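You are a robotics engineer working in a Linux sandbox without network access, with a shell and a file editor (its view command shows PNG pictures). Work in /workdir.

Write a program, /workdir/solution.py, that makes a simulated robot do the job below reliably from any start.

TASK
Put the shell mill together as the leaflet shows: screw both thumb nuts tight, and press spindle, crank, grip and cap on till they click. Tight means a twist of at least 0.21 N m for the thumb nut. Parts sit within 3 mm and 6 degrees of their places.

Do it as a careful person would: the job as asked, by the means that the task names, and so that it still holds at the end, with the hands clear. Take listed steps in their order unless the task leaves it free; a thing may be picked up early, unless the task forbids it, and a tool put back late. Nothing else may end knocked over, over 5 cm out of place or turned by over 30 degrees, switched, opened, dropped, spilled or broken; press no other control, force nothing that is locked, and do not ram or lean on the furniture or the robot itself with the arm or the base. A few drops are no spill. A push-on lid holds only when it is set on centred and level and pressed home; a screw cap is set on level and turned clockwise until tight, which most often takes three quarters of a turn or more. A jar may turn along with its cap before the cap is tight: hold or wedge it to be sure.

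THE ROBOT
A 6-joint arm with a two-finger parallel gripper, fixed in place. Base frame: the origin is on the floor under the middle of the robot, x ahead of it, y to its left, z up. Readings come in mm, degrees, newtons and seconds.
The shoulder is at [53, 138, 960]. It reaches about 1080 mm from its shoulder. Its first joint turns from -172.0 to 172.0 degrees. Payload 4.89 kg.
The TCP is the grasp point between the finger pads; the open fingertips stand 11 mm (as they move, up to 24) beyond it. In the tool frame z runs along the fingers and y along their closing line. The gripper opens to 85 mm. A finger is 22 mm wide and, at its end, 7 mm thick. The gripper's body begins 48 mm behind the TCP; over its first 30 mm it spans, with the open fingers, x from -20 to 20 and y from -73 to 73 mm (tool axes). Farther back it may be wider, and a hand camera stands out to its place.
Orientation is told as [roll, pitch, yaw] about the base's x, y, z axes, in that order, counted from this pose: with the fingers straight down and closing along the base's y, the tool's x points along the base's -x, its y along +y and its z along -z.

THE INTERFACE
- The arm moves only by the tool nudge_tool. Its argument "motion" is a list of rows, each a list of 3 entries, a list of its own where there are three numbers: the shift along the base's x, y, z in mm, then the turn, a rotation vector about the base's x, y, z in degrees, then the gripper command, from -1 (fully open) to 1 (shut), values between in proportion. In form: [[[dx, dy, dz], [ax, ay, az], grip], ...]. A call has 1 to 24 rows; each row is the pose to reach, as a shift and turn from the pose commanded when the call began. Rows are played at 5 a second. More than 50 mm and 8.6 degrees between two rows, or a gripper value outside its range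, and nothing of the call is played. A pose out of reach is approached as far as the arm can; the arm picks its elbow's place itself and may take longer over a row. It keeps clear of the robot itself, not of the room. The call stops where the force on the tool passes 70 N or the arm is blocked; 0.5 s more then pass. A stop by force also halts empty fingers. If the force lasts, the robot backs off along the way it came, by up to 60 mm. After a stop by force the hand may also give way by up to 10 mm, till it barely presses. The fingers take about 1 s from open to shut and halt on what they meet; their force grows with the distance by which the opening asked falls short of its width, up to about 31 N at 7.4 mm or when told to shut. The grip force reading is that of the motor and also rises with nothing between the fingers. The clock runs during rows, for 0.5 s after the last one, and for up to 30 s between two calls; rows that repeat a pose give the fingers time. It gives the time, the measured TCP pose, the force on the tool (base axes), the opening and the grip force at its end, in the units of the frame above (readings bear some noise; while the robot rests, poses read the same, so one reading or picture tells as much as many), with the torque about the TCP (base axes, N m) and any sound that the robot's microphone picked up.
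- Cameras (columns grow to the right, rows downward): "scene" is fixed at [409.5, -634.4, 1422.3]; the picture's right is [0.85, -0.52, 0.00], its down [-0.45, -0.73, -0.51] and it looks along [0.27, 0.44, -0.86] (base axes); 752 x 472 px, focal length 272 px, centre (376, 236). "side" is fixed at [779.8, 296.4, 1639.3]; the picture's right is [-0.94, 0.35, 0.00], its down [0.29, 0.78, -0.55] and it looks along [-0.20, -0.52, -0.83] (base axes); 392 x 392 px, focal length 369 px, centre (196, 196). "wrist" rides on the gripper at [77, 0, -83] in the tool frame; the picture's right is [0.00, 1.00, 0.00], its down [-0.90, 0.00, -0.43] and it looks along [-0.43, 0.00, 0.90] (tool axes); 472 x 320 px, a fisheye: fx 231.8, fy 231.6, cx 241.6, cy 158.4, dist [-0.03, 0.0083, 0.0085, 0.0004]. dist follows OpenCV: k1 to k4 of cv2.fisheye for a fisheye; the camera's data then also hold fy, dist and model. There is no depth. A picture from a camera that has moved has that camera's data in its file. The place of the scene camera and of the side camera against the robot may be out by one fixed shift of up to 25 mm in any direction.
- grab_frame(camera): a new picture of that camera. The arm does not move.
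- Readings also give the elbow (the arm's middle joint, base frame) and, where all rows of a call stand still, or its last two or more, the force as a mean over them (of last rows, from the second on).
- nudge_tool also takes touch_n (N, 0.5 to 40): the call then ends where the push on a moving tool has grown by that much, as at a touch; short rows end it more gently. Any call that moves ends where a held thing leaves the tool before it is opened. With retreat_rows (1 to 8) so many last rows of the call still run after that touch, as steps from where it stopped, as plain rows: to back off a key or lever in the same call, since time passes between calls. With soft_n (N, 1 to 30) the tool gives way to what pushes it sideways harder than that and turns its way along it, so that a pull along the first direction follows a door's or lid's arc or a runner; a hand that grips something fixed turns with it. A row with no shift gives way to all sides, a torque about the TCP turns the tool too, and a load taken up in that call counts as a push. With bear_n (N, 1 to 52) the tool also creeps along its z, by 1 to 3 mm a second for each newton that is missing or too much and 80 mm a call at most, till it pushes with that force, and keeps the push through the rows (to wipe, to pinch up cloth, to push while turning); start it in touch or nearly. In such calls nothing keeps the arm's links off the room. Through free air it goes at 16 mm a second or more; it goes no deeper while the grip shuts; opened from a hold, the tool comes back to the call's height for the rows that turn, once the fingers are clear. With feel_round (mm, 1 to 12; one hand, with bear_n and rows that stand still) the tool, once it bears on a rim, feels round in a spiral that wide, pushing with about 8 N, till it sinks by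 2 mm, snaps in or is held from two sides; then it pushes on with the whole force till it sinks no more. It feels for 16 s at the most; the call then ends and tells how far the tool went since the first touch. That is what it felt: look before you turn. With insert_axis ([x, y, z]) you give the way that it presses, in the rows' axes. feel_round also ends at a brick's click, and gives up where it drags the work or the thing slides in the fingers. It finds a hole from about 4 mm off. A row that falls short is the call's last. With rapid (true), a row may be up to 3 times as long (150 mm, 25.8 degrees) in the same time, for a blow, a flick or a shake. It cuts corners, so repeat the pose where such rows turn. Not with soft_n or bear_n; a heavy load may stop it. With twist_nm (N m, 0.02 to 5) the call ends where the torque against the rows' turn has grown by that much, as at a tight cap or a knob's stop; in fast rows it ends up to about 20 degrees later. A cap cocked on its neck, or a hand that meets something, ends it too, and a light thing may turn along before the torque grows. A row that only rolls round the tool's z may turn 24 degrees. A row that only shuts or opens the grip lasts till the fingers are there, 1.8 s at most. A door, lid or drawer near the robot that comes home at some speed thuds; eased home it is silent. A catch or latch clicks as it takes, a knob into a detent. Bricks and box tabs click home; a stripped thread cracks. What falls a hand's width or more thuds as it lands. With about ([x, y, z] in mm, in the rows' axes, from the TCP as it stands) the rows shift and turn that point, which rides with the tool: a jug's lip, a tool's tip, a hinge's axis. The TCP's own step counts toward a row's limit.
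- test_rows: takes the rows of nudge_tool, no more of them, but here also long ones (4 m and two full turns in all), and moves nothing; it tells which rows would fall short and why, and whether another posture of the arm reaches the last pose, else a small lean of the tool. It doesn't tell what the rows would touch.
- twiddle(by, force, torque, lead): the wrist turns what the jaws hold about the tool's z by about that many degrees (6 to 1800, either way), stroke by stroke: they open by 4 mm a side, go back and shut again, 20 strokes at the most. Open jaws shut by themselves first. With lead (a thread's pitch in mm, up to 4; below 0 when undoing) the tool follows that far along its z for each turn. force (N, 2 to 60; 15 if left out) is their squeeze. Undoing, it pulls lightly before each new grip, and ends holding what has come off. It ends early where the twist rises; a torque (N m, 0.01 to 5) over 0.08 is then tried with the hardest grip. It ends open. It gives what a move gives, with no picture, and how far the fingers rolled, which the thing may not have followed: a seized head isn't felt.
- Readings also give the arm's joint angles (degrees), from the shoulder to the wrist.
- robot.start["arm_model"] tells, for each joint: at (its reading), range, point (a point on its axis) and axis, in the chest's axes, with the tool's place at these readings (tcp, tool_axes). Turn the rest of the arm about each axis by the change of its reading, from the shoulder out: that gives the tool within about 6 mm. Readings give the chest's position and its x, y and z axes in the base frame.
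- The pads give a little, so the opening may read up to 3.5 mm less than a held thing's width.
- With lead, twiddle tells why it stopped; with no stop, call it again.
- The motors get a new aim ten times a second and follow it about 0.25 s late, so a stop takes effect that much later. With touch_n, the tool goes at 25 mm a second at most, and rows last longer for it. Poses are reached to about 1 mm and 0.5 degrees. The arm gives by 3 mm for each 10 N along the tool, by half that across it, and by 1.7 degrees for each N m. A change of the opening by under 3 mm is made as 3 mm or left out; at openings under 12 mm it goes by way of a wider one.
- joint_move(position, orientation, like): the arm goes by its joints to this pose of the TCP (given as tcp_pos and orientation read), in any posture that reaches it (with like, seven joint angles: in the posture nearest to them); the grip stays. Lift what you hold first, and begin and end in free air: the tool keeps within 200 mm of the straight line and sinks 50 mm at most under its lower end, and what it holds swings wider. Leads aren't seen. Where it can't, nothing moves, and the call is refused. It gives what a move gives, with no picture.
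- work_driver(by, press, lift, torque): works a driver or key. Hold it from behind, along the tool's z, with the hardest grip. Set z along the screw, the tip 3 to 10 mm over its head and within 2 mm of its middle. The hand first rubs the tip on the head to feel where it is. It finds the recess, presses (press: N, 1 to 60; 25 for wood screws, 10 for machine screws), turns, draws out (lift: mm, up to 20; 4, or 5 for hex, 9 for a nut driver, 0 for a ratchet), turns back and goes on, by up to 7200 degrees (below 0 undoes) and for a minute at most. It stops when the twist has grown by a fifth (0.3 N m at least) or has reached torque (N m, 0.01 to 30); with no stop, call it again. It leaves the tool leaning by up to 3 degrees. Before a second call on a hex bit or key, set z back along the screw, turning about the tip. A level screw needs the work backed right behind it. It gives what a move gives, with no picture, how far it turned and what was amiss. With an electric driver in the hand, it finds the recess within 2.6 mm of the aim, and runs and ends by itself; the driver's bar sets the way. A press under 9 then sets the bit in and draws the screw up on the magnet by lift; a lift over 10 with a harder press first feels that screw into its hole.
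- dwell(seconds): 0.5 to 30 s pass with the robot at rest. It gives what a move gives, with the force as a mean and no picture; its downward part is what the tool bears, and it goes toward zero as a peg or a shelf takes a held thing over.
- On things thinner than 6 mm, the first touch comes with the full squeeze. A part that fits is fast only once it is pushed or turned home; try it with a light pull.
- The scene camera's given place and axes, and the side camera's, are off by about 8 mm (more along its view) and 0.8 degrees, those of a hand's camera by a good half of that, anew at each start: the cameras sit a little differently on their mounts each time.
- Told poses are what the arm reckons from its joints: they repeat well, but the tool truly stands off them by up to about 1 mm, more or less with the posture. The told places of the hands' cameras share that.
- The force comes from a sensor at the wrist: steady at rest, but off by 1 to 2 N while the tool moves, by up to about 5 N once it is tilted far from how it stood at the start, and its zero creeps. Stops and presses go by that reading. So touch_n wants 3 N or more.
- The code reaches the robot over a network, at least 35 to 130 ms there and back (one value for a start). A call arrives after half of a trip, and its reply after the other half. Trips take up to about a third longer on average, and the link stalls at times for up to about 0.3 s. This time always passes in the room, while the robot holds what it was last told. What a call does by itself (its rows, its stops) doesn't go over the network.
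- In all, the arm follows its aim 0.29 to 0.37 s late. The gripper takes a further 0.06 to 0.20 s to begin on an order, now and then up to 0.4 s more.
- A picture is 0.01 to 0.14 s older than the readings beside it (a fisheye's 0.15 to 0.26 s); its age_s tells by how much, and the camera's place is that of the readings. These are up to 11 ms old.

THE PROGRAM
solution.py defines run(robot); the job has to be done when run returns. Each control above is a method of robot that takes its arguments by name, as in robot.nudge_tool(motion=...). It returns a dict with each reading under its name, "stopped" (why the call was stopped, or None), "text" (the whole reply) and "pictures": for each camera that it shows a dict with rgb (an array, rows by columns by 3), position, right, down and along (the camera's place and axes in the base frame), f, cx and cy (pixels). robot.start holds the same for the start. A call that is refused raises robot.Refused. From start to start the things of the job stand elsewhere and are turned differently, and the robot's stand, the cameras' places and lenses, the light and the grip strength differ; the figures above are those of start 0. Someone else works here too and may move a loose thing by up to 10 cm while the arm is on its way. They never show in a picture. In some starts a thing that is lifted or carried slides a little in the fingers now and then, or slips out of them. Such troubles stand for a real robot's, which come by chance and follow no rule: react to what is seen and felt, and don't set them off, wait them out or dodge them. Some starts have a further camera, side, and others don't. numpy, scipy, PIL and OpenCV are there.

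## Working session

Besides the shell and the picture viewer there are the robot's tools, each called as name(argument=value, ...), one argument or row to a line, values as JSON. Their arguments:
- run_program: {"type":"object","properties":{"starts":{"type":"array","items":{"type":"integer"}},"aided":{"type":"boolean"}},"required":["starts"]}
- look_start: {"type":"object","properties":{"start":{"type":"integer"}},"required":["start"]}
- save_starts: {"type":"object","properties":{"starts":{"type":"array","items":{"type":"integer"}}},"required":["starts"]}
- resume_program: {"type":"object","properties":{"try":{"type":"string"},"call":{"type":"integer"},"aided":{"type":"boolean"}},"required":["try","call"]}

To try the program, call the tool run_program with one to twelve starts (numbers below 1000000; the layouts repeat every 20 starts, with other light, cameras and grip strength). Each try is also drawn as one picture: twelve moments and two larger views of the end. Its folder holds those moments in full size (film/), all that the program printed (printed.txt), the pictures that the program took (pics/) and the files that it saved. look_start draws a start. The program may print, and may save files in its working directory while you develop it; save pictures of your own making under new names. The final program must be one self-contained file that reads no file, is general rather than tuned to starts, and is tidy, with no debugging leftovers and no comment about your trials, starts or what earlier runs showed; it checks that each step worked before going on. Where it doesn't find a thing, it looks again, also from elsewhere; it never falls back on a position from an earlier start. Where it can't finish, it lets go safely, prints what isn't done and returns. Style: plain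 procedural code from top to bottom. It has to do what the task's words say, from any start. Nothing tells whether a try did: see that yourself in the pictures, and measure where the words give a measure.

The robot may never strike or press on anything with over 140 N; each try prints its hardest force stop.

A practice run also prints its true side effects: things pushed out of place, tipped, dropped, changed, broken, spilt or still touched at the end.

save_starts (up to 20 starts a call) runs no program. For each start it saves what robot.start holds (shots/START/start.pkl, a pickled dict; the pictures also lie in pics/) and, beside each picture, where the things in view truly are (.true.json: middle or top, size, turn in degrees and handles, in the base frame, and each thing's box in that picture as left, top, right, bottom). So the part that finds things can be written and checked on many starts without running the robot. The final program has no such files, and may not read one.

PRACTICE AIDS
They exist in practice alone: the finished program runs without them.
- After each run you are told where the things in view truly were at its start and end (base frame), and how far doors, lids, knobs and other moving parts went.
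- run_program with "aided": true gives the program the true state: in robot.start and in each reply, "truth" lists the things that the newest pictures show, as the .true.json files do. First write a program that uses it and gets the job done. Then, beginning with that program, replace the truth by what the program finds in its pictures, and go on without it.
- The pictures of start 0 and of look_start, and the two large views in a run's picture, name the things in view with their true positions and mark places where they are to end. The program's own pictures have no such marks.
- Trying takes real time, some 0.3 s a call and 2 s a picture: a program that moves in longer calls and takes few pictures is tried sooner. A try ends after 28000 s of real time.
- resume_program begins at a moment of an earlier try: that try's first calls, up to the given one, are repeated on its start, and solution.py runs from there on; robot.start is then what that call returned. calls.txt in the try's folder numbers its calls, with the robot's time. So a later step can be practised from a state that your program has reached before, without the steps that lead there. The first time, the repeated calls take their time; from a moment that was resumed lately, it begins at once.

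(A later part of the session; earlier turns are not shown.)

```bash
cd /workdir; cat src/d_motion.py src/e_table.py src/e_tparts.py
```

```text
# ---------------------------------------------------------------- the arm

JOINTS = [0, 1, 3, 4, 5, 6]  # the readings that belong to real joints
EASY_RANGE = [-102, -80, 22, -40, 25, -160], [160, 100, 150, 240, 155, 160]  # of those joints
WRIST = 242.0  # how far behind the TCP the last two axes cross


def arm_links(angles):
    """For rows of joint angles: the tool's pose, and a point on each joint's axis with that axis."""
    model = W.arm
    pose, points, axes = np.tile(W.chest, (len(angles), 1, 1)), [], []
    for column, joint in enumerate(JOINTS):
        point, axis = np.array(model['point'][joint]), unit(np.array(model['axis'][joint]))
        points.append(pose[:, :3, :3] @ point + pose[:, :3, 3])
        axes.append(pose[:, :3, :3] @ axis)
        step = np.tile(np.eye(4), (len(angles), 1, 1))
        step[:, :3, :3] = Rotation.from_rotvec(np.outer(angles[:, column] - model['at'][joint], axis), True).as_matrix()
        step[:, :3, 3] = point - step[:, :3, :3] @ point
        pose = pose @ step
    tool = shift(*model['tcp'])
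    tool[:3, :3] = Rotation.from_matrix(np.array(model['tool_axes']).T).as_matrix()
    return pose @ tool, np.stack(points, 1), np.stack(axes, 1)


def arm_angles(poses, slack=0):
    """The elbow-up joint angles for these poses of the tool, and which of them the arm takes with ease."""
    poses = np.array(poses)
    wrists = poses[:, :3, 3] - WRIST * poses[:, :3, 2]
    aside = np.arcsin(133 / np.maximum(norm(wrists[:, :2], axis=1), 140))
    angles = np.tile([0.0, 15, 95, 110, 90, 0], (len(poses), 1))
    angles[:, 0] = np.degrees(np.arctan2(wrists[:, 1], wrists[:, 0]) - aside)
    left = np.swapaxes(arm_links(angles)[0][:, :3, :3], 1, 2) @ poses[:, :3, :3]
    angles[:, 5] = np.degrees(np.arctan2(left[:, 1, 0] - left[:, 0, 1], left[:, 0, 0] + left[:, 1, 1]))
    for _ in range(12):
        tools, points, axes = arm_links(angles)
        swing = np.radians(rotvec(poses[:, :3, :3] @ np.swapaxes(tools[:, :3, :3], 1, 2)))
        miss = np.hstack([(poses - tools)[:, :3, 3] / 300, swing])
        moves = np.concatenate([np.cross(axes, tools[:, None, :3, 3] - points) / 300, axes], 2)
        step = np.linalg.solve(moves @ np.swapaxes(moves, 1, 2) + 1e-3 * np.eye(6), moves @ miss[..., None])[..., 0]
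        angles += np.degrees(step / np.maximum(1, np.abs(step).max(1, keepdims=True) / 0.5))
    angles[:, 5] = (angles[:, 5] + 180) % 360 - 180
    within = np.all((angles + slack > EASY_RANGE[0]) & (angles - slack < EASY_RANGE[1]), 1)
    return angles, within & (norm(miss, axis=1) < 0.01)


def note(reply):
    """Keeps a reply's readings."""
    W.reply = reply
    W.read = shift(*reply['tcp_pos'])
    W.read[:3, :3] = Rotation.from_euler('xyz', reply['orientation'], degrees=True).as_matrix() @ DOWN[:3, :3]
    W.tool = shift(*W.bias) @ W.read
    W.width, W.angles = reply['width'], np.array(reply['joint angles'])[JOINTS]
    W.force = np.array(reply.get('mean force', reply['contact_force']))
    W.clicks += any(line.startswith('heard') and 'snap' in line for line in reply['text'].splitlines())
    return reply


def play(poses, opening=None, rest=0, **options):
    """Leads the tool through the poses.  Gives why it stopped short, or None."""
    W.opening = W.opening if opening is None else opening
    grip = float(np.clip(1 - W.opening / 42.5, -1, 1))
    poses = list(poses) + [poses[-1]] * rest
    while poses:
        count = len(poses) if len(poses) <= 24 else min(24, len(poses) - rest - 1)
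        batch, poses = poses[:count], poses[count:]
        rows = [[(pose[:3, 3] - W.aim[:3, 3]).tolist(), rotvec(pose @ inv(W.aim)).tolist(), grip] for pose in batch]
        reply = note(W.robot.nudge_tool(motion=rows, **options))
        stopped = reply['stopped'] or ('out of reach' if 'out of reach' in reply['text'] else None)
        W.aim = batch[-1]
        astray = norm((W.aim - W.tool)[:3, 3]) > 1.2 or norm(rotvec(W.aim @ inv(W.tool))) > 0.6
        if stopped or 'bear_n' in options or (astray and rest and not poses and norm(W.force) < 6):
            W.aim = W.tool
        if stopped:
            return stopped
    return None


def move(pose, step=15.0, opening=None, rest=0, **options):
    return play(line(W.aim, pose, step), opening, rest, **options)


def set_opening(width, **options):
    play([W.aim], width, rest=2, **options)


def snap():
    """A view from the hand camera.  Its pose also tells the small fixed error of the tool's readings."""
    view = make_view(W.robot.grab_frame(camera='wrist')['pictures']['wrist'])
    view.hand = [*gripper(W.width, 1.0), block((-22, 22), (-75, 75), (-70, -44))]
    view.screens = [(mesh(*view.hand), view.tool)]
    change = (view.tool[:3, 3] - W.tool[:3, 3]) * (0.3 if W.bias.any() else 1.0)
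    W.bias, W.tool, W.aim = W.bias + change, shift(*change) @ W.tool, shift(*change) @ W.aim
    return view


# ---------------------------------------------------------------- keeping clear

CELL, CORNER, CELLS = 2.0, np.array([-640.0, -340.0]), (640, 400)  # a map of heights in the board's frame
BOARD = (-340, 340, -190, 90)  # the white board's edges in the board's frame
BOARD_THICK, TABLE_FRONT = 10.0, -232.0
BOARD_SHAPE = mesh(block(BOARD[:2], BOARD[2:], (-BOARD_THICK, 0)))


def cells(points):
    """The map's cells under points of the board's frame."""
    index = ((points[..., :2] - CORNER) / CELL).astype(int)
    return np.clip(index[..., 0], 0, CELLS[0] - 1), np.clip(index[..., 1], 0, CELLS[1] - 1)


def ground(points, margin=0.0):
    """The height of the board or the table under points of the board's frame; a margin of the board is left out."""
    x, y = points[..., 0], points[..., 1]
    inside = np.min([x - BOARD[0], BOARD[1] - x, y - BOARD[2], BOARD[3] - y], 0)
    return np.where(inside > margin, 0.0, -BOARD_THICK)


def height_map(without=None):
    """The heights of all that is known to stand on the table, a little widened."""
    heights = np.maximum(W.fixed, W.clutter)
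    for part in W.parts:
        if part is not without and part is not W.held:
            points = apply(inv(W.site) @ part.pose, SKINS[part.kind])
            np.maximum.at(heights, cells(points), points[:, 2] + 2)
    return cv2.dilate(heights, np.ones((3, 3), np.uint8))


def room(poses, points, heights):
    """For each pose of the tool, how far these points of it stay above the map."""
    local = inv(W.site) @ np.array(poses)
    points = points @ np.swapaxes(local[:, :3, :3], 1, 2) + local[:, None, :3, 3]
    return (points[..., 2] - heights[cells(points)]).min(1)


def arm_room(angles, heights):
    """For each posture, how far the wrist and the forearm stay above the map."""
    tools, points, _ = arm_links(angles)
    wrist = tools[:, :3, 3] - WRIST * tools[:, :3, 2]
    joints = [points[:, 5], wrist, points[:, 4], points[:, 3], (points[:, 3] * 3 + points[:, 2]) / 4]
    centres = np.stack(joints + [(a + b) / 2 for a, b in zip(joints, joints[1:])], 1)
    ball = 68 * unit(np.array([p for p in product((-2, -1, 0, 1, 2), (-2, -1, 0, 1, 2), (-2, -1, 0)) if any(p)], float))
    points = apply(inv(W.site), (centres[:, 1:, None] + ball).reshape(len(angles), -1, 3))
    wide = cv2.dilate(heights, np.ones((15, 15), np.uint8))
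    return (points[..., 2] - wide[cells(points)]).min(1)


def carried_points(width):
    points = hand_points(width)
    return points if W.held is None else np.vstack([points, apply(W.in_hand, SKINS[W.held.kind][::3])])


def roof(heights):
    """The taut line over evenly spaced heights."""
    corners = [0]
    while corners[-1] < len(heights) - 1:
        rest = heights[corners[-1] + 1:] - heights[corners[-1]]
        corners.append(corners[-1] + 1 + np.argmax(rest / np.arange(1, len(rest) + 1)))
    return np.interp(np.arange(len(heights)), corners, heights[corners])


def way_to(goal, opening):
    """A path to a pose, no higher than is needed to clear what stands in the way, and within the arm's reach."""
    angles, heights = arm_angles([goal])[0][0], height_map()
    wide = cv2.dilate(heights, np.ones((9, 9), np.uint8))
    points = carried_points(max(W.width, opening))
    start, end = W.aim[:3, 3], goal[:3, 3]
    shares = np.linspace(0, 1, int(max(norm(end - start) / 12, norm(angles - W.angles) / 3)) + 3)
    path = arm_links(W.angles + np.outer(shares, angles - W.angles))[0]
    path[0], path[-1] = W.aim, goal
    outward = unit((start + end) * [1, 1, 0])
    for bend in (0, 60, -60, 130, -130, 220):
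        path[:, :3, 3] = start + np.outer(shares, end - start) - bend * np.outer(np.sin(np.pi * shares), outward)
        for _ in range(2):
            lack = np.maximum(12 - room(path, points, wide), 6 - arm_room(arm_angles(path)[0], heights))
            path[:, 2, 3] = roof(path[:, 2, 3] + maximum_filter1d(np.maximum(lack, 0), 3))
        if arm_angles(path, slack=8)[1].all():
            return [W.aim, *path, goal]
    raise Trouble('there is no free way for the hand')


def travel(goal, opening=None, rest=2):
    """Goes to a pose through free air."""
    opening = W.opening if opening is None else opening
    stopped = play(paced(way_to(goal, opening)), opening, rest)
    if not stopped and rest and 1.5 < norm((W.tool - goal)[:3, 3]) < 15:
        stopped = move(goal, 4, rest=rest, touch_n=6)
    if stopped or (rest and norm((W.tool - goal)[:3, 3]) > 5):
        raise Trouble(stopped or 'the arm did not get there')


def paced(poses):
    """Rows along a path that start and end gently and slow down at its corners."""
    fine = [poses[0]]
    for pose in poses[1:]:
        fine += line(fine[-1], pose, 3.0, 0.8)
    fine = np.array(fine)
    ways = np.diff(fine[:, :3, 3], axis=0)
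    costs = np.maximum(norm(ways, axis=1) / 40, norm(rotvec(fine[1:] @ inv(fine[:-1])), axis=1) / 7.4)
    slow = np.r_[1, norm(np.diff(unit(ways), axis=0), axis=1) > 0.7].astype(float)
    slow[-1] = 1
    done = np.cumsum(costs)
    nearest = np.abs(done[:, None] - done[slow > 0]).min(1)
    clock = np.cumsum(costs / np.clip(np.sqrt(nearest + 0.05), 0.3, 1))
    ticks = np.linspace(0, clock[-1], int(np.ceil(clock[-1])) + 2)[1:]
    return list(fine[1:][np.minimum(np.searchsorted(clock, ticks), len(clock) - 1)])[:-1] + [poses[-1]]


def camera_pose(target, yaw, pitch, distance):
    """The tool's pose at which its camera looks at a point from this far, pitch degrees under the level."""
    pose = hand(heading(W.site[:3, 0]) + yaw, pitch - 64.5)
    camera = pose @ CAMERA @ W.mount
    return shift(*(target - distance * camera[:3, 2] - camera[:3, 3])) @ pose


def look(pose, opening=None):
    travel(pose, opening, rest=3)
    return snap()


def viewpoint(part, distance, pitch, taken):
    """The handiest pose from which the camera sees a part at about this pitch, well apart from the views taken."""
    target = apply(part.pose, SHAPES[part.kind].middle)
    choices = np.array(list(product(range(0, 360, 30), (45, 55, 65, 78, 90), (1, 1.3))), float)
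    poses = np.array([camera_pose(target, yaw, slope, distance * far) for yaw, slope, far in choices])
    eyes = (poses @ CAMERA)[:, :3, 3]
    angles, easy = arm_angles(poses)
    heights = height_map()
    wide = cv2.dilate(heights, np.ones((9, 9), np.uint8))
    easy &= (room(poses, carried_points(W.width), wide) > 12) & (arm_room(angles, heights) > 8)
    rays = apply(inv(W.site), target + (eyes - target)[:, None] * np.linspace(0.12, 1, 40)[:, None])
    blocked = np.any(rays[..., 2] < cv2.dilate(height_map(without=part), np.ones((7, 7), np.uint8))[cells(rays)], 1)
    costs = np.abs(choices[:, 1] - pitch) / 4 + 20 * choices[:, 2] + 30 * blocked
    costs += np.abs(angles - W.angles).max(1) / 12
    costs += np.clip(50 - angles[:, 2], 0, None) / 4 + np.clip(np.abs(angles[:, 5]) - 110, 0, None) / 10
    counts = part.pose[:3, :2 if part.kind == 'spindle' else 3]  # a step along a rod shows nothing new of it
    for view in taken:
        alike = unit((eyes - target) @ counts) @ unit((view.pose[:3, 3] - target) @ counts)
        costs += 25 * (alike > np.cos(np.radians(32)))
    costs += W.random.uniform(0, 12 if W.troubles else 0, len(costs))  # after a failure, look from elsewhere
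    if not easy.any():
        raise Lost('there is no place to look from')
    return poses[np.argmin(np.where(easy, costs, np.inf))]


# ---------------------------------------------------------------- finding the board

WHITE, BLUE, WARM, OTHER = 1, 2, 3, 4


def tints(view):
    """Sorts a picture's pixels into white, blue and warm ones; the brightest of them tell what white is."""
    image = cv2.GaussianBlur(view.image, (0, 0), 0.8) + 5
    brightest = image[..., 1] >= np.percentile(image[..., 1], 96)
    red, green, blue = np.moveaxis(image / np.median(image[brightest], 0), 2, 0)
    warmth = (red - blue) / (red + blue)
    white = (green > 0.48) & (np.abs(warmth - 0.075) < 0.135) & (np.abs(red - green) < 0.1 * (red + green))
    cold, warm = (warmth <= -0.06) & (blue > 0.26), (warmth > 0.21) & (red > 1.15 * green)
    return np.select([white, cold, warm], [WHITE, BLUE, WARM], OTHER)


def sample(view, layer, points):
    """What a layer of the picture holds at points of the base frame; 0 outside of it."""
    pixels = project(view, points)
    inside = in_picture(view, pixels) & ((points - view.pose[:3, 3]) @ view.pose[:3, 2] > 0)
    index = np.where(inside[..., None], pixels + 0.5, 0).astype(int)
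    return layer[index[..., 1], index[..., 0]] * inside


def stand(places):
    """Upright poses from rows of x, y, z and heading."""
    poses = np.tile(np.eye(4), (len(places), 1, 1))
    poses[:, :3, :3] = Rotation.from_euler('z', places[:, 3:], degrees=True).as_matrix()
    poses[:, :3, 3] = places[:, :3]
    return poses


def search(views, marks, frame, low, high, batches=3):
    """The upright pose, between bounds in a frame, at which most marks (x, y, z, tint) show their tint."""
    random, layers, marks = np.random.default_rng(0), [tints(view) for view in views], np.array(marks, float)
    best, spread = np.zeros((0, 4)), np.subtract(high, low) / (1000 * batches) ** 0.25
    for number in range(-batches, 9):
        if number < 0:
            places = np.vstack([best, random.uniform(low, high, (1000, 4))])
        else:
            steps = random.normal(size=(1000, 4)) * spread * 0.65 ** number
            places = np.vstack([best, np.clip(np.repeat(best, 25, 0) + steps, low, high)])
        poses = frame @ stand(places)
        points = marks[:, :3] @ np.swapaxes(poses[:, :3, :3], 1, 2) + poses[:, None, :3, 3]
        found = np.array([sample(view, layer, points) for view, layer in zip(views, layers)])
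        shares = np.where(found == 0, 0.35, found == marks[:, 3]).mean((0, 2))
        order = np.argsort(-shares)[:40]
        best = places[order]
    return poses[order[0]]


def rim(xs, ys, step):
    """Points round a rectangle."""
    across, along = np.arange(xs[0], xs[1], step), np.arange(ys[0], ys[1], step)
    return [(x, y) for x in across for y in ys] + [(x, y) for x in xs for y in along]


def board_marks(gaps):
    marks = [(x, y, 74, WARM) for x, y in rim((-50, 50), (-48, 48), 20)]
    for gap in gaps:
        for sign, z, tint in ((-1, 0, WHITE), (1, -BOARD_THICK, BLUE)):
            edges = np.array(BOARD) + sign * gap * np.array([-1, 1, -1, 1])
            marks += [(x, y, z, tint) for x, y in rim(edges[:2], edges[2:], 80)]
    return marks


def leaflet_marks():
    """Its white margin, and the blue table round its foot."""
    half, deep, high = LEAFLET.size / [2, 2, 1]
    slope = [(x, -deep * (1 - z / high), z, WHITE) for x, z in rim((6 - half, half - 6), (6, high - 6), 30)]
    foot = [(x, -deep - gap, 0, BLUE) for x in np.linspace(-half, half, 12) for gap in (6, 14)]
    return slope + foot + [(x, y - deep, 0, BLUE) for x in (-half - 12, half + 12) for y in (0, 20, 40, 60)]


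# ---------------------------------------------------------------- finding the parts

# A hue is the logarithms of red over green and of green over blue, with the board as white.
TABLE_HUE = np.array([-0.23, -0.2])


def floor_plan():
    """The middle of each cell of the map, on the board or the table."""
    plan = np.stack(np.meshgrid(*[CORNER[i] + CELL * (np.arange(CELLS[i]) + 0.5) for i in (0, 1)], indexing='ij'), -1)
    return np.dstack([plan, ground(plan)])


def light(view):
    """A picture's brightness and hue, as logarithms."""
    logs = np.log(cv2.GaussianBlur(view.image, (0, 0), 0.5) + 6) - W.white
    return np.dstack([logs.mean(2), logs[..., :2] - logs[..., 1:]]).astype(np.float32)


def hand_mask(view):
    """Where the hand is in the picture."""
    mask = np.zeros(view.image.shape[:2], np.uint8)
    for solid in view.hand:
        pixels = project(view, apply(view.tool, skin(mesh(solid), 12)))
        cv2.fillConvexPoly(mask, cv2.convexHull(pixels.astype(np.int32)), 1)
    return cv2.dilate(mask, np.ones((13, 13), np.uint8))


def seen_from_above(views):
    """For each cell: how surely all views show something other than bare ground there (0 to 1), its hue, and
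    whether it was seen at all."""
    plan = floor_plan()
    points, on_board = apply(W.site, plan), plan[..., 2] == 0
    bare = np.where(on_board[..., None], 0, TABLE_HUE)
    filled, hues, total = np.ones(CELLS, np.float32), np.zeros((*CELLS, 2)), np.full(CELLS, 1e-9)
    for view in views:
        pixels, steep = project(view, points), unit(view.pose[:3, 3] - points)[..., 2]
        flat = cv2.remap(np.dstack([light(view), hand_mask(view)]), pixels.astype(np.float32), None, cv2.INTER_LINEAR)
        valid = in_picture(view, pixels) & (flat[..., 3] == 0) & (steep > 0.62)
        off_hue = norm(flat[..., 1:3] - bare, axis=2)
        plain, level = valid & (off_hue < 0.17), np.zeros(CELLS)
        for size in (61, 31, 21):
            for side in (on_board, ~on_board):
                weight = (plain & side).astype(np.float32)
                mean = cv2.blur(flat[..., 0] * weight, (size, size)) / (cv2.blur(weight, (size, size)) + 1e-4)
                level[side] = mean[side]
            plain = valid & (off_hue < 0.17) & (flat[..., 0] > level - 0.25)
        patches = cv2.morphologyEx(np.hypot(off_hue, 0.7 * (flat[..., 0] - level)), cv2.MORPH_OPEN, np.ones((4, 4)))
        spots = np.abs(flat[..., 0] - [median_filter(flat[..., 0], size) for size in ((25, 1), (1, 25))]).min(0)
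        shown = np.maximum(patches / 0.3 - 0.4, cv2.GaussianBlur(np.minimum(spots, 0.3), (0, 0), 1.0) / 0.15 - 0.15)
        filled[valid] = np.clip(shown, 0, filled)[valid]
        weight = valid * steep ** 12
        hues, total = hues + flat[..., 1:3] * weight[..., None], total + weight
    return filled, hues / total[..., None], total > 1e-3
```

```bash
cd /workdir; cat src/e_uparts.py src/f_grasp.py; cat t_leaf.py | head -30; ls shots | head -100 | tr '\n' ' '
```

```text
def streaks(views):
    """For each cell: how sharply the shade varies there (0 to 1).  Bright steel shows so, even on the white board."""
    plan, sharpest, steepest = floor_plan(), np.zeros(CELLS, np.float32), np.zeros(CELLS)
    points = apply(W.site, plan + 5 * UP)
    for view in views:
        pixels = project(view, points)
        flat = cv2.remap(np.dstack([light(view), hand_mask(view)]), pixels.astype(np.float32), None, cv2.INTER_LINEAR)
        steep = unit(view.pose[:3, 3] - points)[..., 2] * in_picture(view, pixels) * (flat[..., 3] == 0)
        spread = cv2.morphologyEx(flat[..., 0].copy(), cv2.MORPH_GRADIENT, np.ones((3, 3)))
        sharpest[steep > steepest] = np.clip(spread / 0.3 - 0.3, 0, 1)[steep > steepest]
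        steepest = np.maximum(steep, steepest)
    joined = cv2.morphologyEx(sharpest, cv2.MORPH_CLOSE, np.ones((3, 3)))
    bands = cv2.morphologyEx(joined, cv2.MORPH_OPEN, cv2.getStructuringElement(cv2.MORPH_ELLIPSE, (5, 5)))
    board_edge = cv2.morphologyEx(plan[..., 2].copy(), cv2.MORPH_GRADIENT, np.ones((7, 7))) > 0
    return bands * np.where(board_edge, 0.2, 1)


# How each kind looks from above: its hue (None for steel), length and width.  The easiest to tell come first.
LOOKS = {'drawer': ((0.41, 0.32), 102, 100), 'hopper': ((1.1, 0.14), 78, 78), 'bar': (None, 132, 23),
         'crank': (None, 115, 16), 'nut': ((0.24, 0.9), 27, 27), 'holder': ((0.26, 0.38), 38, 38),
         'spindle': (None, 142, 11), 'grip': ((0.46, 0.53), 31, 31), 'spacer': ((-0.34, -0.59), 21, 21),
         'cap': ((0.93, 0.02), 20, 20), 'ring': (None, 49, 49), 'cone': (None, 30, 30), 'spring': (None, 16, 16)}


def candidates(kind, filled, hues, free):
    """The likeliest spots (x, y, heading, score) for a kind of part in a map from above."""
    hue, length, width = LOOKS[kind]
    hue, palest = (np.array(hue), 0.5) if hue else (TABLE_HUE, -0.3)
    off_hue = norm(hues - np.clip(hues @ hue / (hue @ hue), palest, 1.3)[..., None] * hue, axis=2)
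    alike = (filled * np.exp(-0.5 * (off_hue / 0.16) ** 2)).astype(np.float32)
    if length <= 50:
        _, patches, sizes, _ = cv2.connectedComponentsWithStats((alike > 0.4).astype(np.uint8))
        alike[(patches > 0) & (sizes[patches, cv2.CC_STAT_AREA] * CELL ** 2 > 4 * length * width + 1000)] *= 0.4
    x, y = CELL * (np.mgrid[:91, :91] - 45)
    headings, scores = [0] if length == width else range(0, 180, 5), []
    for angle in np.radians(headings):
        along, across = x * np.cos(angle) + y * np.sin(angle), y * np.cos(angle) - x * np.sin(angle)
        out = np.hypot(x, y) if length == width else np.maximum(abs(along) - (length - width) / 2, abs(across))
        inner, outer = out < width / 2, (out > width / 2 + 2) & (out < width / 2 + 8)
        scores.append(cv2.filter2D(alike, -1, inner / inner.sum() - outer / outer.sum()))
    best, found = np.max(scores, 0) * free, []
    for _ in range(4 + W.searches):
        i, j = np.unravel_index(best.argmax(), CELLS)
        if best[i, j] > max(0.05, 0.3 * found[0][3] if found else 0):
            yaw = headings[np.argmax([score[i, j] for score in scores])]
            found.append((*(CORNER + CELL * (np.array([i, j]) + 0.5)), yaw, best[i, j]))
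        cv2.circle(best, (int(j), int(i)), int(max(0.7 * length, 20) / CELL), 0, -1)
    return found


def ground_gap(kind, pose):
    points = apply(inv(W.site) @ pose, SKINS[kind])
    return (points[:, 2] - ground(points, 1.5)).min()


def lies(kind, middle, yaw):
    """The ways in which a part may lie on the ground with its middle over a point of the board's frame."""
    if kind == 'holder':
        turns = [turn(z=angle) for angle in range(0, 90, 15)]
    elif kind == 'drawer':
        turns = [turn(z=yaw + side + angle) for side in range(0, 360, 90) for angle in (-15, -10, -5, 0, 5, 10, 15)]
    elif kind in ('bar', 'crank', 'spindle'):
        rolls = {'bar': (0, 40, 90), 'crank': (0, 90, -90, 120, -120, 170), 'spindle': (0,)}[kind]
        turns = [turn(z=yaw + end + angle) @ turn(x=roll) @ turn(y=90 * (kind == 'spindle'))
                 for end in (0, 180) for angle in (-7, -3.5, 0, 3.5, 7) for roll in rolls]
    else:
        slopes = {'hopper': (0, 60, 180), 'grip': (0, 55, 80, 180), 'spring': (0, 45, 90), 'spacer': (0, 45, 90),
                  'cap': (0, 45, 90, 180)}.get(kind, (0, 30, 55, 90, 180))
        turns = [turn(z=angle) @ turn(y=slope) for slope in slopes
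                 for angle in range(0, 360, 24 if slope % 180 else 360)]
        aside = max(11, LOOKS[kind][1] / 3.5)
        turns += [shift(x, y) for x, y in product((-aside, 0, aside), repeat=2) if x or y]
    poses = [W.site @ shift(*middle[:2]) @ way @ shift(*-SKINS[kind].mean(0)) for way in turns]
    level = W.site[2, 3] + ground(middle)  # a guess that overlaps the board's edge may yet lie beside it
    return [shift(z=-drop) @ pose for pose in poses
            for drop in np.unique(np.round([ground_gap(kind, pose), apply(pose, SKINS[kind])[:, 2].min() - level], 1))]


def tumbled(kind, middles):
    """Poses of a part with its middle at these points, each turned at random."""
    poses = np.tile(np.eye(4), (len(middles), 1, 1))
    poses[:, :3, :3], poses[:, :3, 3] = Rotation.random(len(middles), W.random).as_matrix(), middles
    return poses @ shift(*-SHAPES[kind].middle)


def merit(kind, pose, views, screens, aloft):
    """How well a part lying so explains the views: the edges found, less those missing, in pixels per view."""
    total = 0.0
    for view in views:
        points, directions, outer = outline(SHAPES[kind], pose, view, screens, 1.5)
        if len(points) > 3:
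            miss, weight, _ = find_edges(view, points, directions, 1.5)
            found = np.sqrt(weight) * np.exp(-0.5 * (miss / 0.6) ** 2)
            total += np.sum(np.where(outer, found - 0.35, 0.6 * (found - 0.3))) * 1.5
    gap = ground_gap(kind, pose)
    return total / len(views) * (1 if total < 0 or (aloft and gap > 0) else 1 / (1 + (gap / 6) ** 2))


def slide(kind, pose, views, screens):
    """Shifts a pose to where its outline lies best on edges of the views; gives how well, and the new pose."""
    middle = apply(pose, SHAPES[kind].middle)
    pixel = np.mean([norm(view.pose[:3, 3] - middle) / view.lens['f'] for view in views])
    offsets = pixel * np.array(list(product(np.arange(-12, 13, 1.5), np.arange(-12, 13, 1.5), (-5, -2.5, 0, 2.5))))
    scores = -0.5 * (offsets[:, 2] / pixel) ** 2 / 6
    for view in views:
        points, directions, outer = outline(SHAPES[kind], pose, view, screens, 2.0)
        every = len(points) // 60 + 1
        if len(points) > 3:
            pixels, slopes, (x, y) = across_edges(view, points[::every], directions[::every])
            grid = pixels[:, None] + offsets @ np.swapaxes(slopes, 1, 2)
            tensors = cv2.remap(view.edges, grid.astype(np.float32), None, cv2.INTER_LINEAR)
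            found = np.maximum(np.einsum('nmk,nk->nm', tensors, np.stack([x * x - y * y, 2 * x * y], 1)), 0)
            scores = scores + 2 * every * np.where(outer[::every], 1, 0.6) @ (found - 0.25) / len(views)
    return scores.max(), shift(*offsets[scores.argmax()]) @ pose


def locate(kind, starts, views, screens=(), aloft=False):
    """The best fit of a part from several first guesses: its merit, its pose and the share of its edges found."""
    fits = [slide(kind, pose, views, screens) for pose in starts]
    for count, reaches in ((8, (4, 3, 2.5)), (3, (3, 2.5, 2, 1.5, 1.5))):
        starts = [one[1] for one in sorted(fits, key=lambda one: -one[0])[:count]]
        fits = [fit(SHAPES[kind], pose, views, (6, 6, 3, 20, 20, 20), reaches=reaches, screens=screens)
                for pose in starts]
        fits = [(merit(kind, pose, views, screens, aloft), pose, share) for pose, share in fits]
    return max(fits, key=lambda one: one[0])


def settle(kind, pose, views):
    """Sets a part that stands nearly level on even ground exactly so, the right way up if both ways are alike.  A
    round one that lies over is set on the ground, and rolled so that its y axis is level."""
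    shape = SHAPES[kind]
    middle = apply(pose, shape.middle)
    if kind in EITHER_WAY_UP and pose[2, 2] < 0:
        pose = pose @ about(shape.middle, turn(x=180))
    foot = ground(apply(inv(W.site) @ pose, SKINS[kind][SKINS[kind][:, 2] < 1]), 1.5)
    even = np.ptp(foot) == 0 or ground(apply(inv(W.site) @ pose, SKINS[kind].mean(0))) == 0
    if tilt(pose) < (7 if even else 2) and kind != 'spindle' and ground_gap(kind, pose) < 6:
        pose = shift(*middle) @ turn(z=heading(pose[:3, 0])) @ shift(*-shape.middle)
        pose = shift(z=-ground_gap(kind, pose)) @ pose
        pose = fit(shape, pose, views, (5, 5, 0.15, 0.01, 0.01, 10), reaches=(3, 2, 1.5))[0]
    elif kind in BANDS:
        pose, gap = pose @ turn(z=heading(pose[2, :2])), ground_gap(kind, pose)
        pose = shift(z=-gap if 0 < gap < 3 else 0) @ pose
    return pose


def shadow(part, views):
    """The cells of the map that a known part covers, or hides from the steepest of the views."""
    points, covered = apply(inv(W.site) @ part.pose, SKINS[part.kind]), np.zeros(CELLS, np.uint8)
    eye = apply(inv(W.site), nearest_views(views, apply(part.pose, SHAPES[part.kind].middle), 1)[0].pose[:3, 3])
    cast = eye + (points - eye) * ((eye[2] - ground(points)) / np.maximum(eye[2] - points[:, 2], 30))[:, None]
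    spots = np.stack(cells(np.vstack([points, cast[points[:, 2] < 110]]))[::-1], 1)
    cv2.fillConvexPoly(covered, cv2.convexHull(spots.astype(np.int32)), 1)
    return cv2.dilate(covered, np.ones((5, 5), np.uint8)) > 0


def nearest_views(views, point, count):
    def slant(view):
        unseen = not in_picture(view, project(view, point)) or screened(view, point[None])[0]
        return unseen - unit(view.pose[:3, 3] - point)[2]
    return sorted(views, key=slant)[:count]


def new_part(kind, pose, name=None):
    """Adds a part to the known ones.  It has a name once it is where it belongs."""
    W.parts.append(SimpleNamespace(kind=kind, pose=pose, name=name, seat=None, clicks=W.clicks, bad_holds=[]))
    return W.parts[-1]


def misled(kind, pose):
    """How often a closer look has not found such a part there."""
    return sum(other == kind and norm(point - apply(pose, SHAPES[kind].middle)) < 20 for other, point in W.misses)


def find_part(kind, views, filled, hues, free):
    """The likeliest pose of a part of this kind on the table, or None."""
    best, best_pose = 0.0, None
    for x, y, yaw, score in candidates(kind, filled, hues, free):
        spot = np.array([x, y, ground(np.array([x, y]))])
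        near = nearest_views(views, apply(W.site, spot), 3)
        eye = apply(inv(W.site), near[0].pose[:3, 3])
        spot[1] += (eye[1] - y) * SHAPES[kind].size[2] / 3 / eye[2]
        value, pose, _ = locate(kind, lies(kind, spot, yaw), near)
        value *= np.sqrt(score) * 0.5 ** misled(kind, pose)
        if value > best:
            best, best_pose = value, pose
    say('found', kind, best_pose is not None and desc(best_pose), round(best))
    return best_pose


def spindle_in_holder(views):
    """The spindle's pose if it stands in its holder, or None."""
    for holder in [part for part in W.parts if part.kind == 'holder']:
        near, screens = nearest_views(views, holder.pose[:3, 3], 3), screens_for('spindle', holder.pose)
        pose, share = fit(SHAPES['spindle'], holder.pose, near, (2, 2, 0.01, 1, 1, 0.01), screens=screens)
        if share > 0.4:
            return pose
    return None


def screens_for(kind, pose):
    """The known things that may hide some of a loose part."""
    middle = apply(pose, SHAPES[kind].middle)
    screens = [(SHAPES[part.kind], part.pose) for part in W.parts if kind == 'spindle' and part.kind == 'holder']
    screens += [(BOARD_SHAPE, W.site)] if ground(apply(inv(W.site), middle)) < 0 else []
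    return screens + (built() if np.abs(apply(inv(W.mill), middle)[:2]).max() < 115 else [])


def find_parts(kinds, views):
    """Finds parts of these kinds in views from above, and maps whatever else is on the table."""
    filled, hues, seen = seen_from_above(views)
    table = (W.fixed <= 0) & (floor_plan()[..., 1] > TABLE_FRONT)
    free = cv2.erode((table & seen).astype(np.uint8), np.ones((9, 9))) > 0
    unknown = ~np.any([shadow(part, views) for part in W.parts], 0)
    for kind in sorted(kinds, key=list(LOOKS).index):
        pose = spindle_in_holder(views) if kind == 'spindle' else None
        if pose is None:
            signs = streaks(views) * table if kind == 'spindle' else filled
            pose = find_part(kind, views, signs * unknown, hues, free)
        if pose is not None:
            pose = settle(kind, pose, nearest_views(views, pose[:3, 3], 3))
            unknown &= ~shadow(new_part(kind, pose, 'holder' if kind == 'holder' else None), views)
    unknown &= (filled > 0.5) & table
    other = cv2.morphologyEx(unknown.astype(np.uint8), cv2.MORPH_OPEN, np.ones((17, 17)))
    other = cv2.dilate(other, np.ones((31, 31))) & unknown
    W.clutter = np.where(cv2.dilate(other, np.ones((5, 5))), 70, -BOARD_THICK).astype(np.float32)
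# ---------------------------------------------------------------- taking hold

# Round parts: the band that the pads take (width, from, to), and the lowest that a fingertip may reach.
BANDS = {'spindle': (10, 100, 140, 108), 'spring': (16, 0, 12, 1.5), 'cone': (17, 20, 28, 18), 'ring': (48, 0, 22, 9),
         'nut': (27.4, 4.5, 14.3, 1.5), 'spacer': (20, 0, 23, 3), 'cap': (19.6, 0, 14, 3), 'grip': (29.6, 25, 33, 8)}
CONE_FOOT = 31.4, 0, 8.5  # the band of a cone that is upside down
# How the hand may lean against a part as that goes into the mill, the best first.
ANY_LEAN = (0, 20, -20, 35, -35, 48, -48)
LEANS = {'spindle': (0, 25, -25), 'spring': (33, 45, -33, -45), 'cone': (33, 45, -33, -45), 'ring': (38, 42, 45, -36),
         'nut': ANY_LEAN, 'spacer': ANY_LEAN, 'cap': ANY_LEAN, 'grip': ANY_LEAN}


def hold(point, yaw, lean, width, depth, aside=0.0, cost=0.0, swing=np.eye(4), firm=True):
    """A way to hold a part: the point lies between the pads, depth behind their tips and aside of their middle.

    swing leads from the part's frame as it lies to its frame once it is held.
    """
    pose = shift(*point) @ hand(yaw, lean) @ shift(-aside, 0, depth - fingertip(width))
    return SimpleNamespace(pose=pose, width=width, cost=cost, point=np.array(point, float), yaw=yaw, swing=swing,
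                           firm=firm)


def round_holds(kind, leans, width, low, high, lowest, least=5.5):
    """Holds across a round part in which at least so much of a band lies on the pads."""
    band, holds = np.c_[np.zeros((40, 2)), np.linspace(low, high, 40)], []
    ends = [np.eye(4)] + [about(SHAPES[kind].middle, turn(x=180))] * (kind in EITHER_WAY_UP)
    for (rank, lean), aside, depth in product(enumerate(leans), (-8, -6, -3, 0, 3, 6, 8), np.arange(-6, 14, 1.5)):
        one = hold((0, 0, (low + high) / 2), 0, lean, width, depth, aside)
        tip = fingertip(width)
        x, _, z = apply(inv(one.pose), band).T
        touching = np.mean((np.abs(x) < 10.5) & (z < tip) & (z > tip - 37)) * (high - low)
        clear = abs(lean) > 55 or apply(one.pose, [(-11, 0, tip), (11, 0, tip)])[:, 2].min() >= lowest
        if touching >= least and clear and (least < 5 or abs(aside) <= 6 * bool(lean)):
            cost = 1.5 * rank + 12 * (1 - touching / (high - low)) + 0.15 * abs(aside) + 0.2 * abs(min(depth, 7) - 7)
            cost += 3 * max(0, 5.5 - touching) + 2 * max(0, abs(aside) - 6) + 15 * (abs(lean) > 140)
            holds += [hold(one.point, yaw, lean, width, depth, aside, cost, end, touching > 4)
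                      for yaw in range(0, 360, 15) for end in ends]
    return holds


def slanting_holds():
    """Holds on the lying spindle from which the arm can still raise it; the pads' corners bear its lopsided weight."""
    holds = []
    for z, yaw, lean, under in product((88, 100, 113, 127), (0, 180), (60, -60, 70, -70), (7, 3.9, 3.2)):
        sine, cosine = np.sin(np.radians(abs(lean))), np.cos(np.radians(lean))
        cost = 6 + 2 * (z - 65) * sine * cosine / under
        holds.append(hold((0, 0, z), yaw, lean, 10, (under - 11 * cosine) / sine, cost=cost))
    return holds


def fitting_holds(kind):
    """The holds with which a part can go into the mill."""
    if kind == 'drawer':
        return [hold((x, -40, 50), yaw, 0, 8, depth, cost=cost) for yaw in (0, 180)
                for x, depth, cost in ((0, 12, 0), (22, 20, 3), (-22, 20, 3))]
    if kind == 'hopper':
        return [hold(apply(turn(z=yaw), (0, side * 41, 46)), yaw, lean, 4, 5, cost=cost) for yaw in range(0, 360, 15)
                for side in (-1, 1) for lean, cost in ((28, 0), (-28, 3))]
    if kind == 'bar':
        return [hold((x, 0, 10), yaw, 0, 22, depth, cost=8 - depth + 2 * ((x > 0) == (yaw > 0)))
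                for x in (-30, 30) for yaw in (0, 180) for depth in (7.5, 6)]
    if kind == 'crank':
        return [hold((x, 0, 9), yaw, 0, 14, depth, cost=8 - depth + (x - 28) / 8 + 2 * (yaw > 0))
                for x in (28, 45, 62) for yaw in (0, 180) for depth in (7.5, 6)]
    return round_holds(kind, LEANS[kind], *BANDS[kind]) + (slanting_holds() if kind == 'spindle' else [])


def moving_holds(part):
    """The holds with which a part can be moved or turned towards upright."""
    if part.kind == 'hopper' and tilt(part.pose) > 110:
        return [hold((0, 0, 5), yaw, lean, 56.6, 1.5, cost=cost) for yaw in range(0, 360, 15)
                for lean, cost in ((130, 0), (-130, 1), (150, 6), (-150, 7))]
    if part.kind in ('drawer', 'hopper'):
        return fitting_holds(part.kind)
    if part.kind == 'spindle' and tilt(part.pose) > 45:
        choices = product(range(-56, 57, 14), (0, 180), (0, 8, -8), (90, -90), (4, 3, 2))
        return [hold((0, 0, 71 + off), yaw + roll, lean, 10, depth, cost=abs(off) / 8 + abs(roll) / 3 + 2 * (4 - depth))
                for off, yaw, roll, lean, depth in choices]
    if part.kind in BANDS:
        leans = 0, 20, -20, 35, -35, 48, 65, 80, -48, -65, 95, -80, 115, -95, 135, -115, -135, 150, -150, 165, -165
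        band = CONE_FOOT if part.kind == 'cone' and tilt(part.pose) > 135 else BANDS[part.kind][:3]
        return round_holds(part.kind, leans, *band, 1.5, 2.5)
    places, wide, thick = ((0, -25, 25, -48, 48), 22, 10) if part.kind == 'bar' else ((46, 32, 60), 14, 9)
    side = min((0, 90, 180, 270), key=lambda roll: tilt(part.pose @ turn(x=roll)) + 10 * (roll > 0))
    width, deep = (thick, wide) if side % 180 else (wide, thick)
    holds, choices = [], product(enumerate(places), (0, 180), (0, 20, -20, 35), range(-27, 28, 9), (6.5, 5, 3.5))
    for (rank, x), end, lean, askew, contact in choices:
        cost = 1.5 * (rank + 6.5 - contact) + (askew / 9) ** 2 + abs(lean) / 4
        depth = (contact - deep / 2) * np.cos(np.radians(lean)) - 5 * abs(np.sin(np.radians(lean)))
        grasp = hold((x, 0, thick / 2), end, lean, width, depth, cost=cost)
        grasp.swing = about(grasp.point, turn(x=askew))  # the part turns so as the pads meet its faces
        grasp.pose = about(grasp.point, turn(x=side)) @ grasp.pose
        holds.append(grasp)
    return holds


def pad_points(widths):
    return np.vstack([skin(mesh(*gripper(width)[::3]), 3.5) for width in widths])


def hand_fits(poses, widths, heights, least):
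    """At which poses the fingers stay at least so far above the map, and the hand and the arm are clear and in reach,
    there and a little way back along the fingers."""
    whole = hand_points(max(widths))
    fits = room(poses, pad_points(widths), heights) > least
    for back in (shift(), shift(z=-45)):
        if fits.any():
            fits[fits] = room(poses[fits] @ back, whole[whole[:, 2] < 2], heights) > 4
        if fits.any():
            angles, easy = arm_angles(poses[fits] @ back)
            fits[fits] = easy & (arm_room(angles, heights) > 8)
    return fits


def awkwardness(poses):
    """How far from its handiest posture the arm is at these poses and on the way to them."""
    angles, (farthest, within) = arm_angles(poses)[0], arm_angles(shift(z=40) @ poses @ shift(z=-45))
    stretch = np.clip(55 - farthest[:, 2], 0, None)
    return np.abs(angles[:, 5]) / 60 + np.abs(angles[:, 4] - 90) / 40 + stretch / 6 + 1e3 * ~within


def seat_for(name, grasp, heights):
    """The part's place in the mill's frame, turned (where it is round) so that the hand has room; or None."""
    kind = kind_of(name)
    if kind in ('drawer', 'crank', 'bar'):
        turns = [0, 180] if kind == 'bar' else [0]
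    else:
        yaws = {'left nut': (0, 180, 90, 270), 'right nut': (180, 0, 90, 270), 'hopper': (0, 180),
                'spindle': (90, 120, 60, 45, 135, 15, 165, 0, 180, 345, 195, 240, 300),
                'spring': (90, 270), 'cone': (90, 270), 'ring': (90, 270)}.get(name, (90, 120, 60, 270))
        turns = [yaw - grasp.yaw for yaw in yaws]
    seats = np.array([PLACES[name] @ turn(z=angle) for angle in turns])
    if kind == 'drawer':
        fits = arm_angles(W.mill @ seats @ grasp.pose)[1]
    else:
        entry, stop, _ = ENTRIES[kind]
        lowest = W.mill @ shift(z=max(stop, 0)) @ seats @ grasp.pose
        fits = hand_fits(lowest, [grasp.width, grasp.width + 10], heights, -1.5)
        fits &= arm_angles(W.mill @ shift(z=entry + 30) @ seats @ grasp.pose)[1]
    return seats[np.argmax(fits)] if fits.any() else None


def rank_holds(part, holds):
    """The holds that can be taken where the part lies, the best first, each with the opening to come in with."""
    heights = height_map(without=part)
    wide = cv2.dilate(heights, np.ones((7, 7), np.uint8))
    holds = sorted(holds, key=lambda grasp: grasp.cost)
    poses, width, found = part.pose @ np.array([grasp.swing @ grasp.pose for grasp in holds]), holds[0].width, []
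    downward = np.flatnonzero(poses[:, 2, 2] < -0.5)
    for batch, (spare, extra) in product(np.array_split(downward, len(downward) // 300 + 1), ((16, 0), (8, 6))):
        if not len(batch) or (len(found) > 250 and holds[batch[0]].cost > min(found)[0]):
            break
        opening = min(width + spare, 85)
        pads = pad_points((width, opening))
        good = batch[room(poses[batch] @ shift(z=-12), pads, heights) > 2]
        good = good[hand_fits(poses[good], (width, opening), heights, 0.9)] if len(good) else good
        if len(good):
            tight = np.clip(-room(poses[good], pads, wide), 0, 12) / 2
            tight += np.clip(20 - room(poses[good], hand_points(opening), wide), 0, 30) / 6
            costs = [holds[i].cost + extra for i in good] + tight + awkwardness(poses[good])
            costs += sum(6 * (norm(rotvec(poses[good] @ inv(bad)), axis=1) < 25) for bad in part.bad_holds)
            found += [(cost, i, opening) for cost, i in zip(costs, good) if cost < 1e3]
    return [(holds[i], opening) for _, i, opening in sorted(found)]


from t_col import *
import json,time
def load(f):
    j=json.load(open(f[:-4]+'.json')); j['rgb']=cv2.imread(f)[:,:,::-1]; v=make_view(j); v.screens=[(mesh(*gripper(85, 1.0), block((-22, 22), (-75, 75), (-70, -44))), v.tool)]; return v
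for s in (20,21,22):
    S=site(s%20); views=[load(f) for f in sorted(glob.glob(f'runs/015_start{s}/pics/*_wrist.png'))[-2:]]
    pose,share=search(views,leaflet_marks(),S,(-250,170,-10,-30),(250,450,-10,30),8000)
    T=inv(S)@pose; print(T[:3,3],heading(T[:3,0]),share)
    pose,share=fit(LEAFLET,pose,views,(15,15,2,.01,.01,5),reaches=(8,6,4,3,2))
    T=inv(S)@pose; print(T[:3,3],heading(T[:3,0]),share,[(apply(inv(S),t['centre']),t['yaw']+135) for t in truth(s%20) if 'leaflet' in t['name']])
    im=views[1].image.astype(np.uint8)[:,:,::-1].copy()
    for p in project(views[1],outline(LEAFLET,pose,views[1])[0]): cv2.circle(im,(int(p[0]),int(p[1])),0,(0,0,255))
    cv2.imwrite(f'v/l{s}.png',im)
0 1 10 11 12 13 14 15 16 17 18 19 2 3 4 5 5000 5001 5002 5003 5004 5005 5006 5007 5008 5009 5010 5011 5012 5013 5014 5015 5016 5017 5018 5019 5020 5021 5022 5023 5024 5025 5026 5027 5028 5029 5030 5031 5032 5033 5034 5035 5036 5037 5038 5039 5040 5041 5042 5043 5044 5045 5046 5047 5048 5049 5050 5051 5052 5053 5054 5055 5056 5057 5058 5059 6 7 8 9 
```

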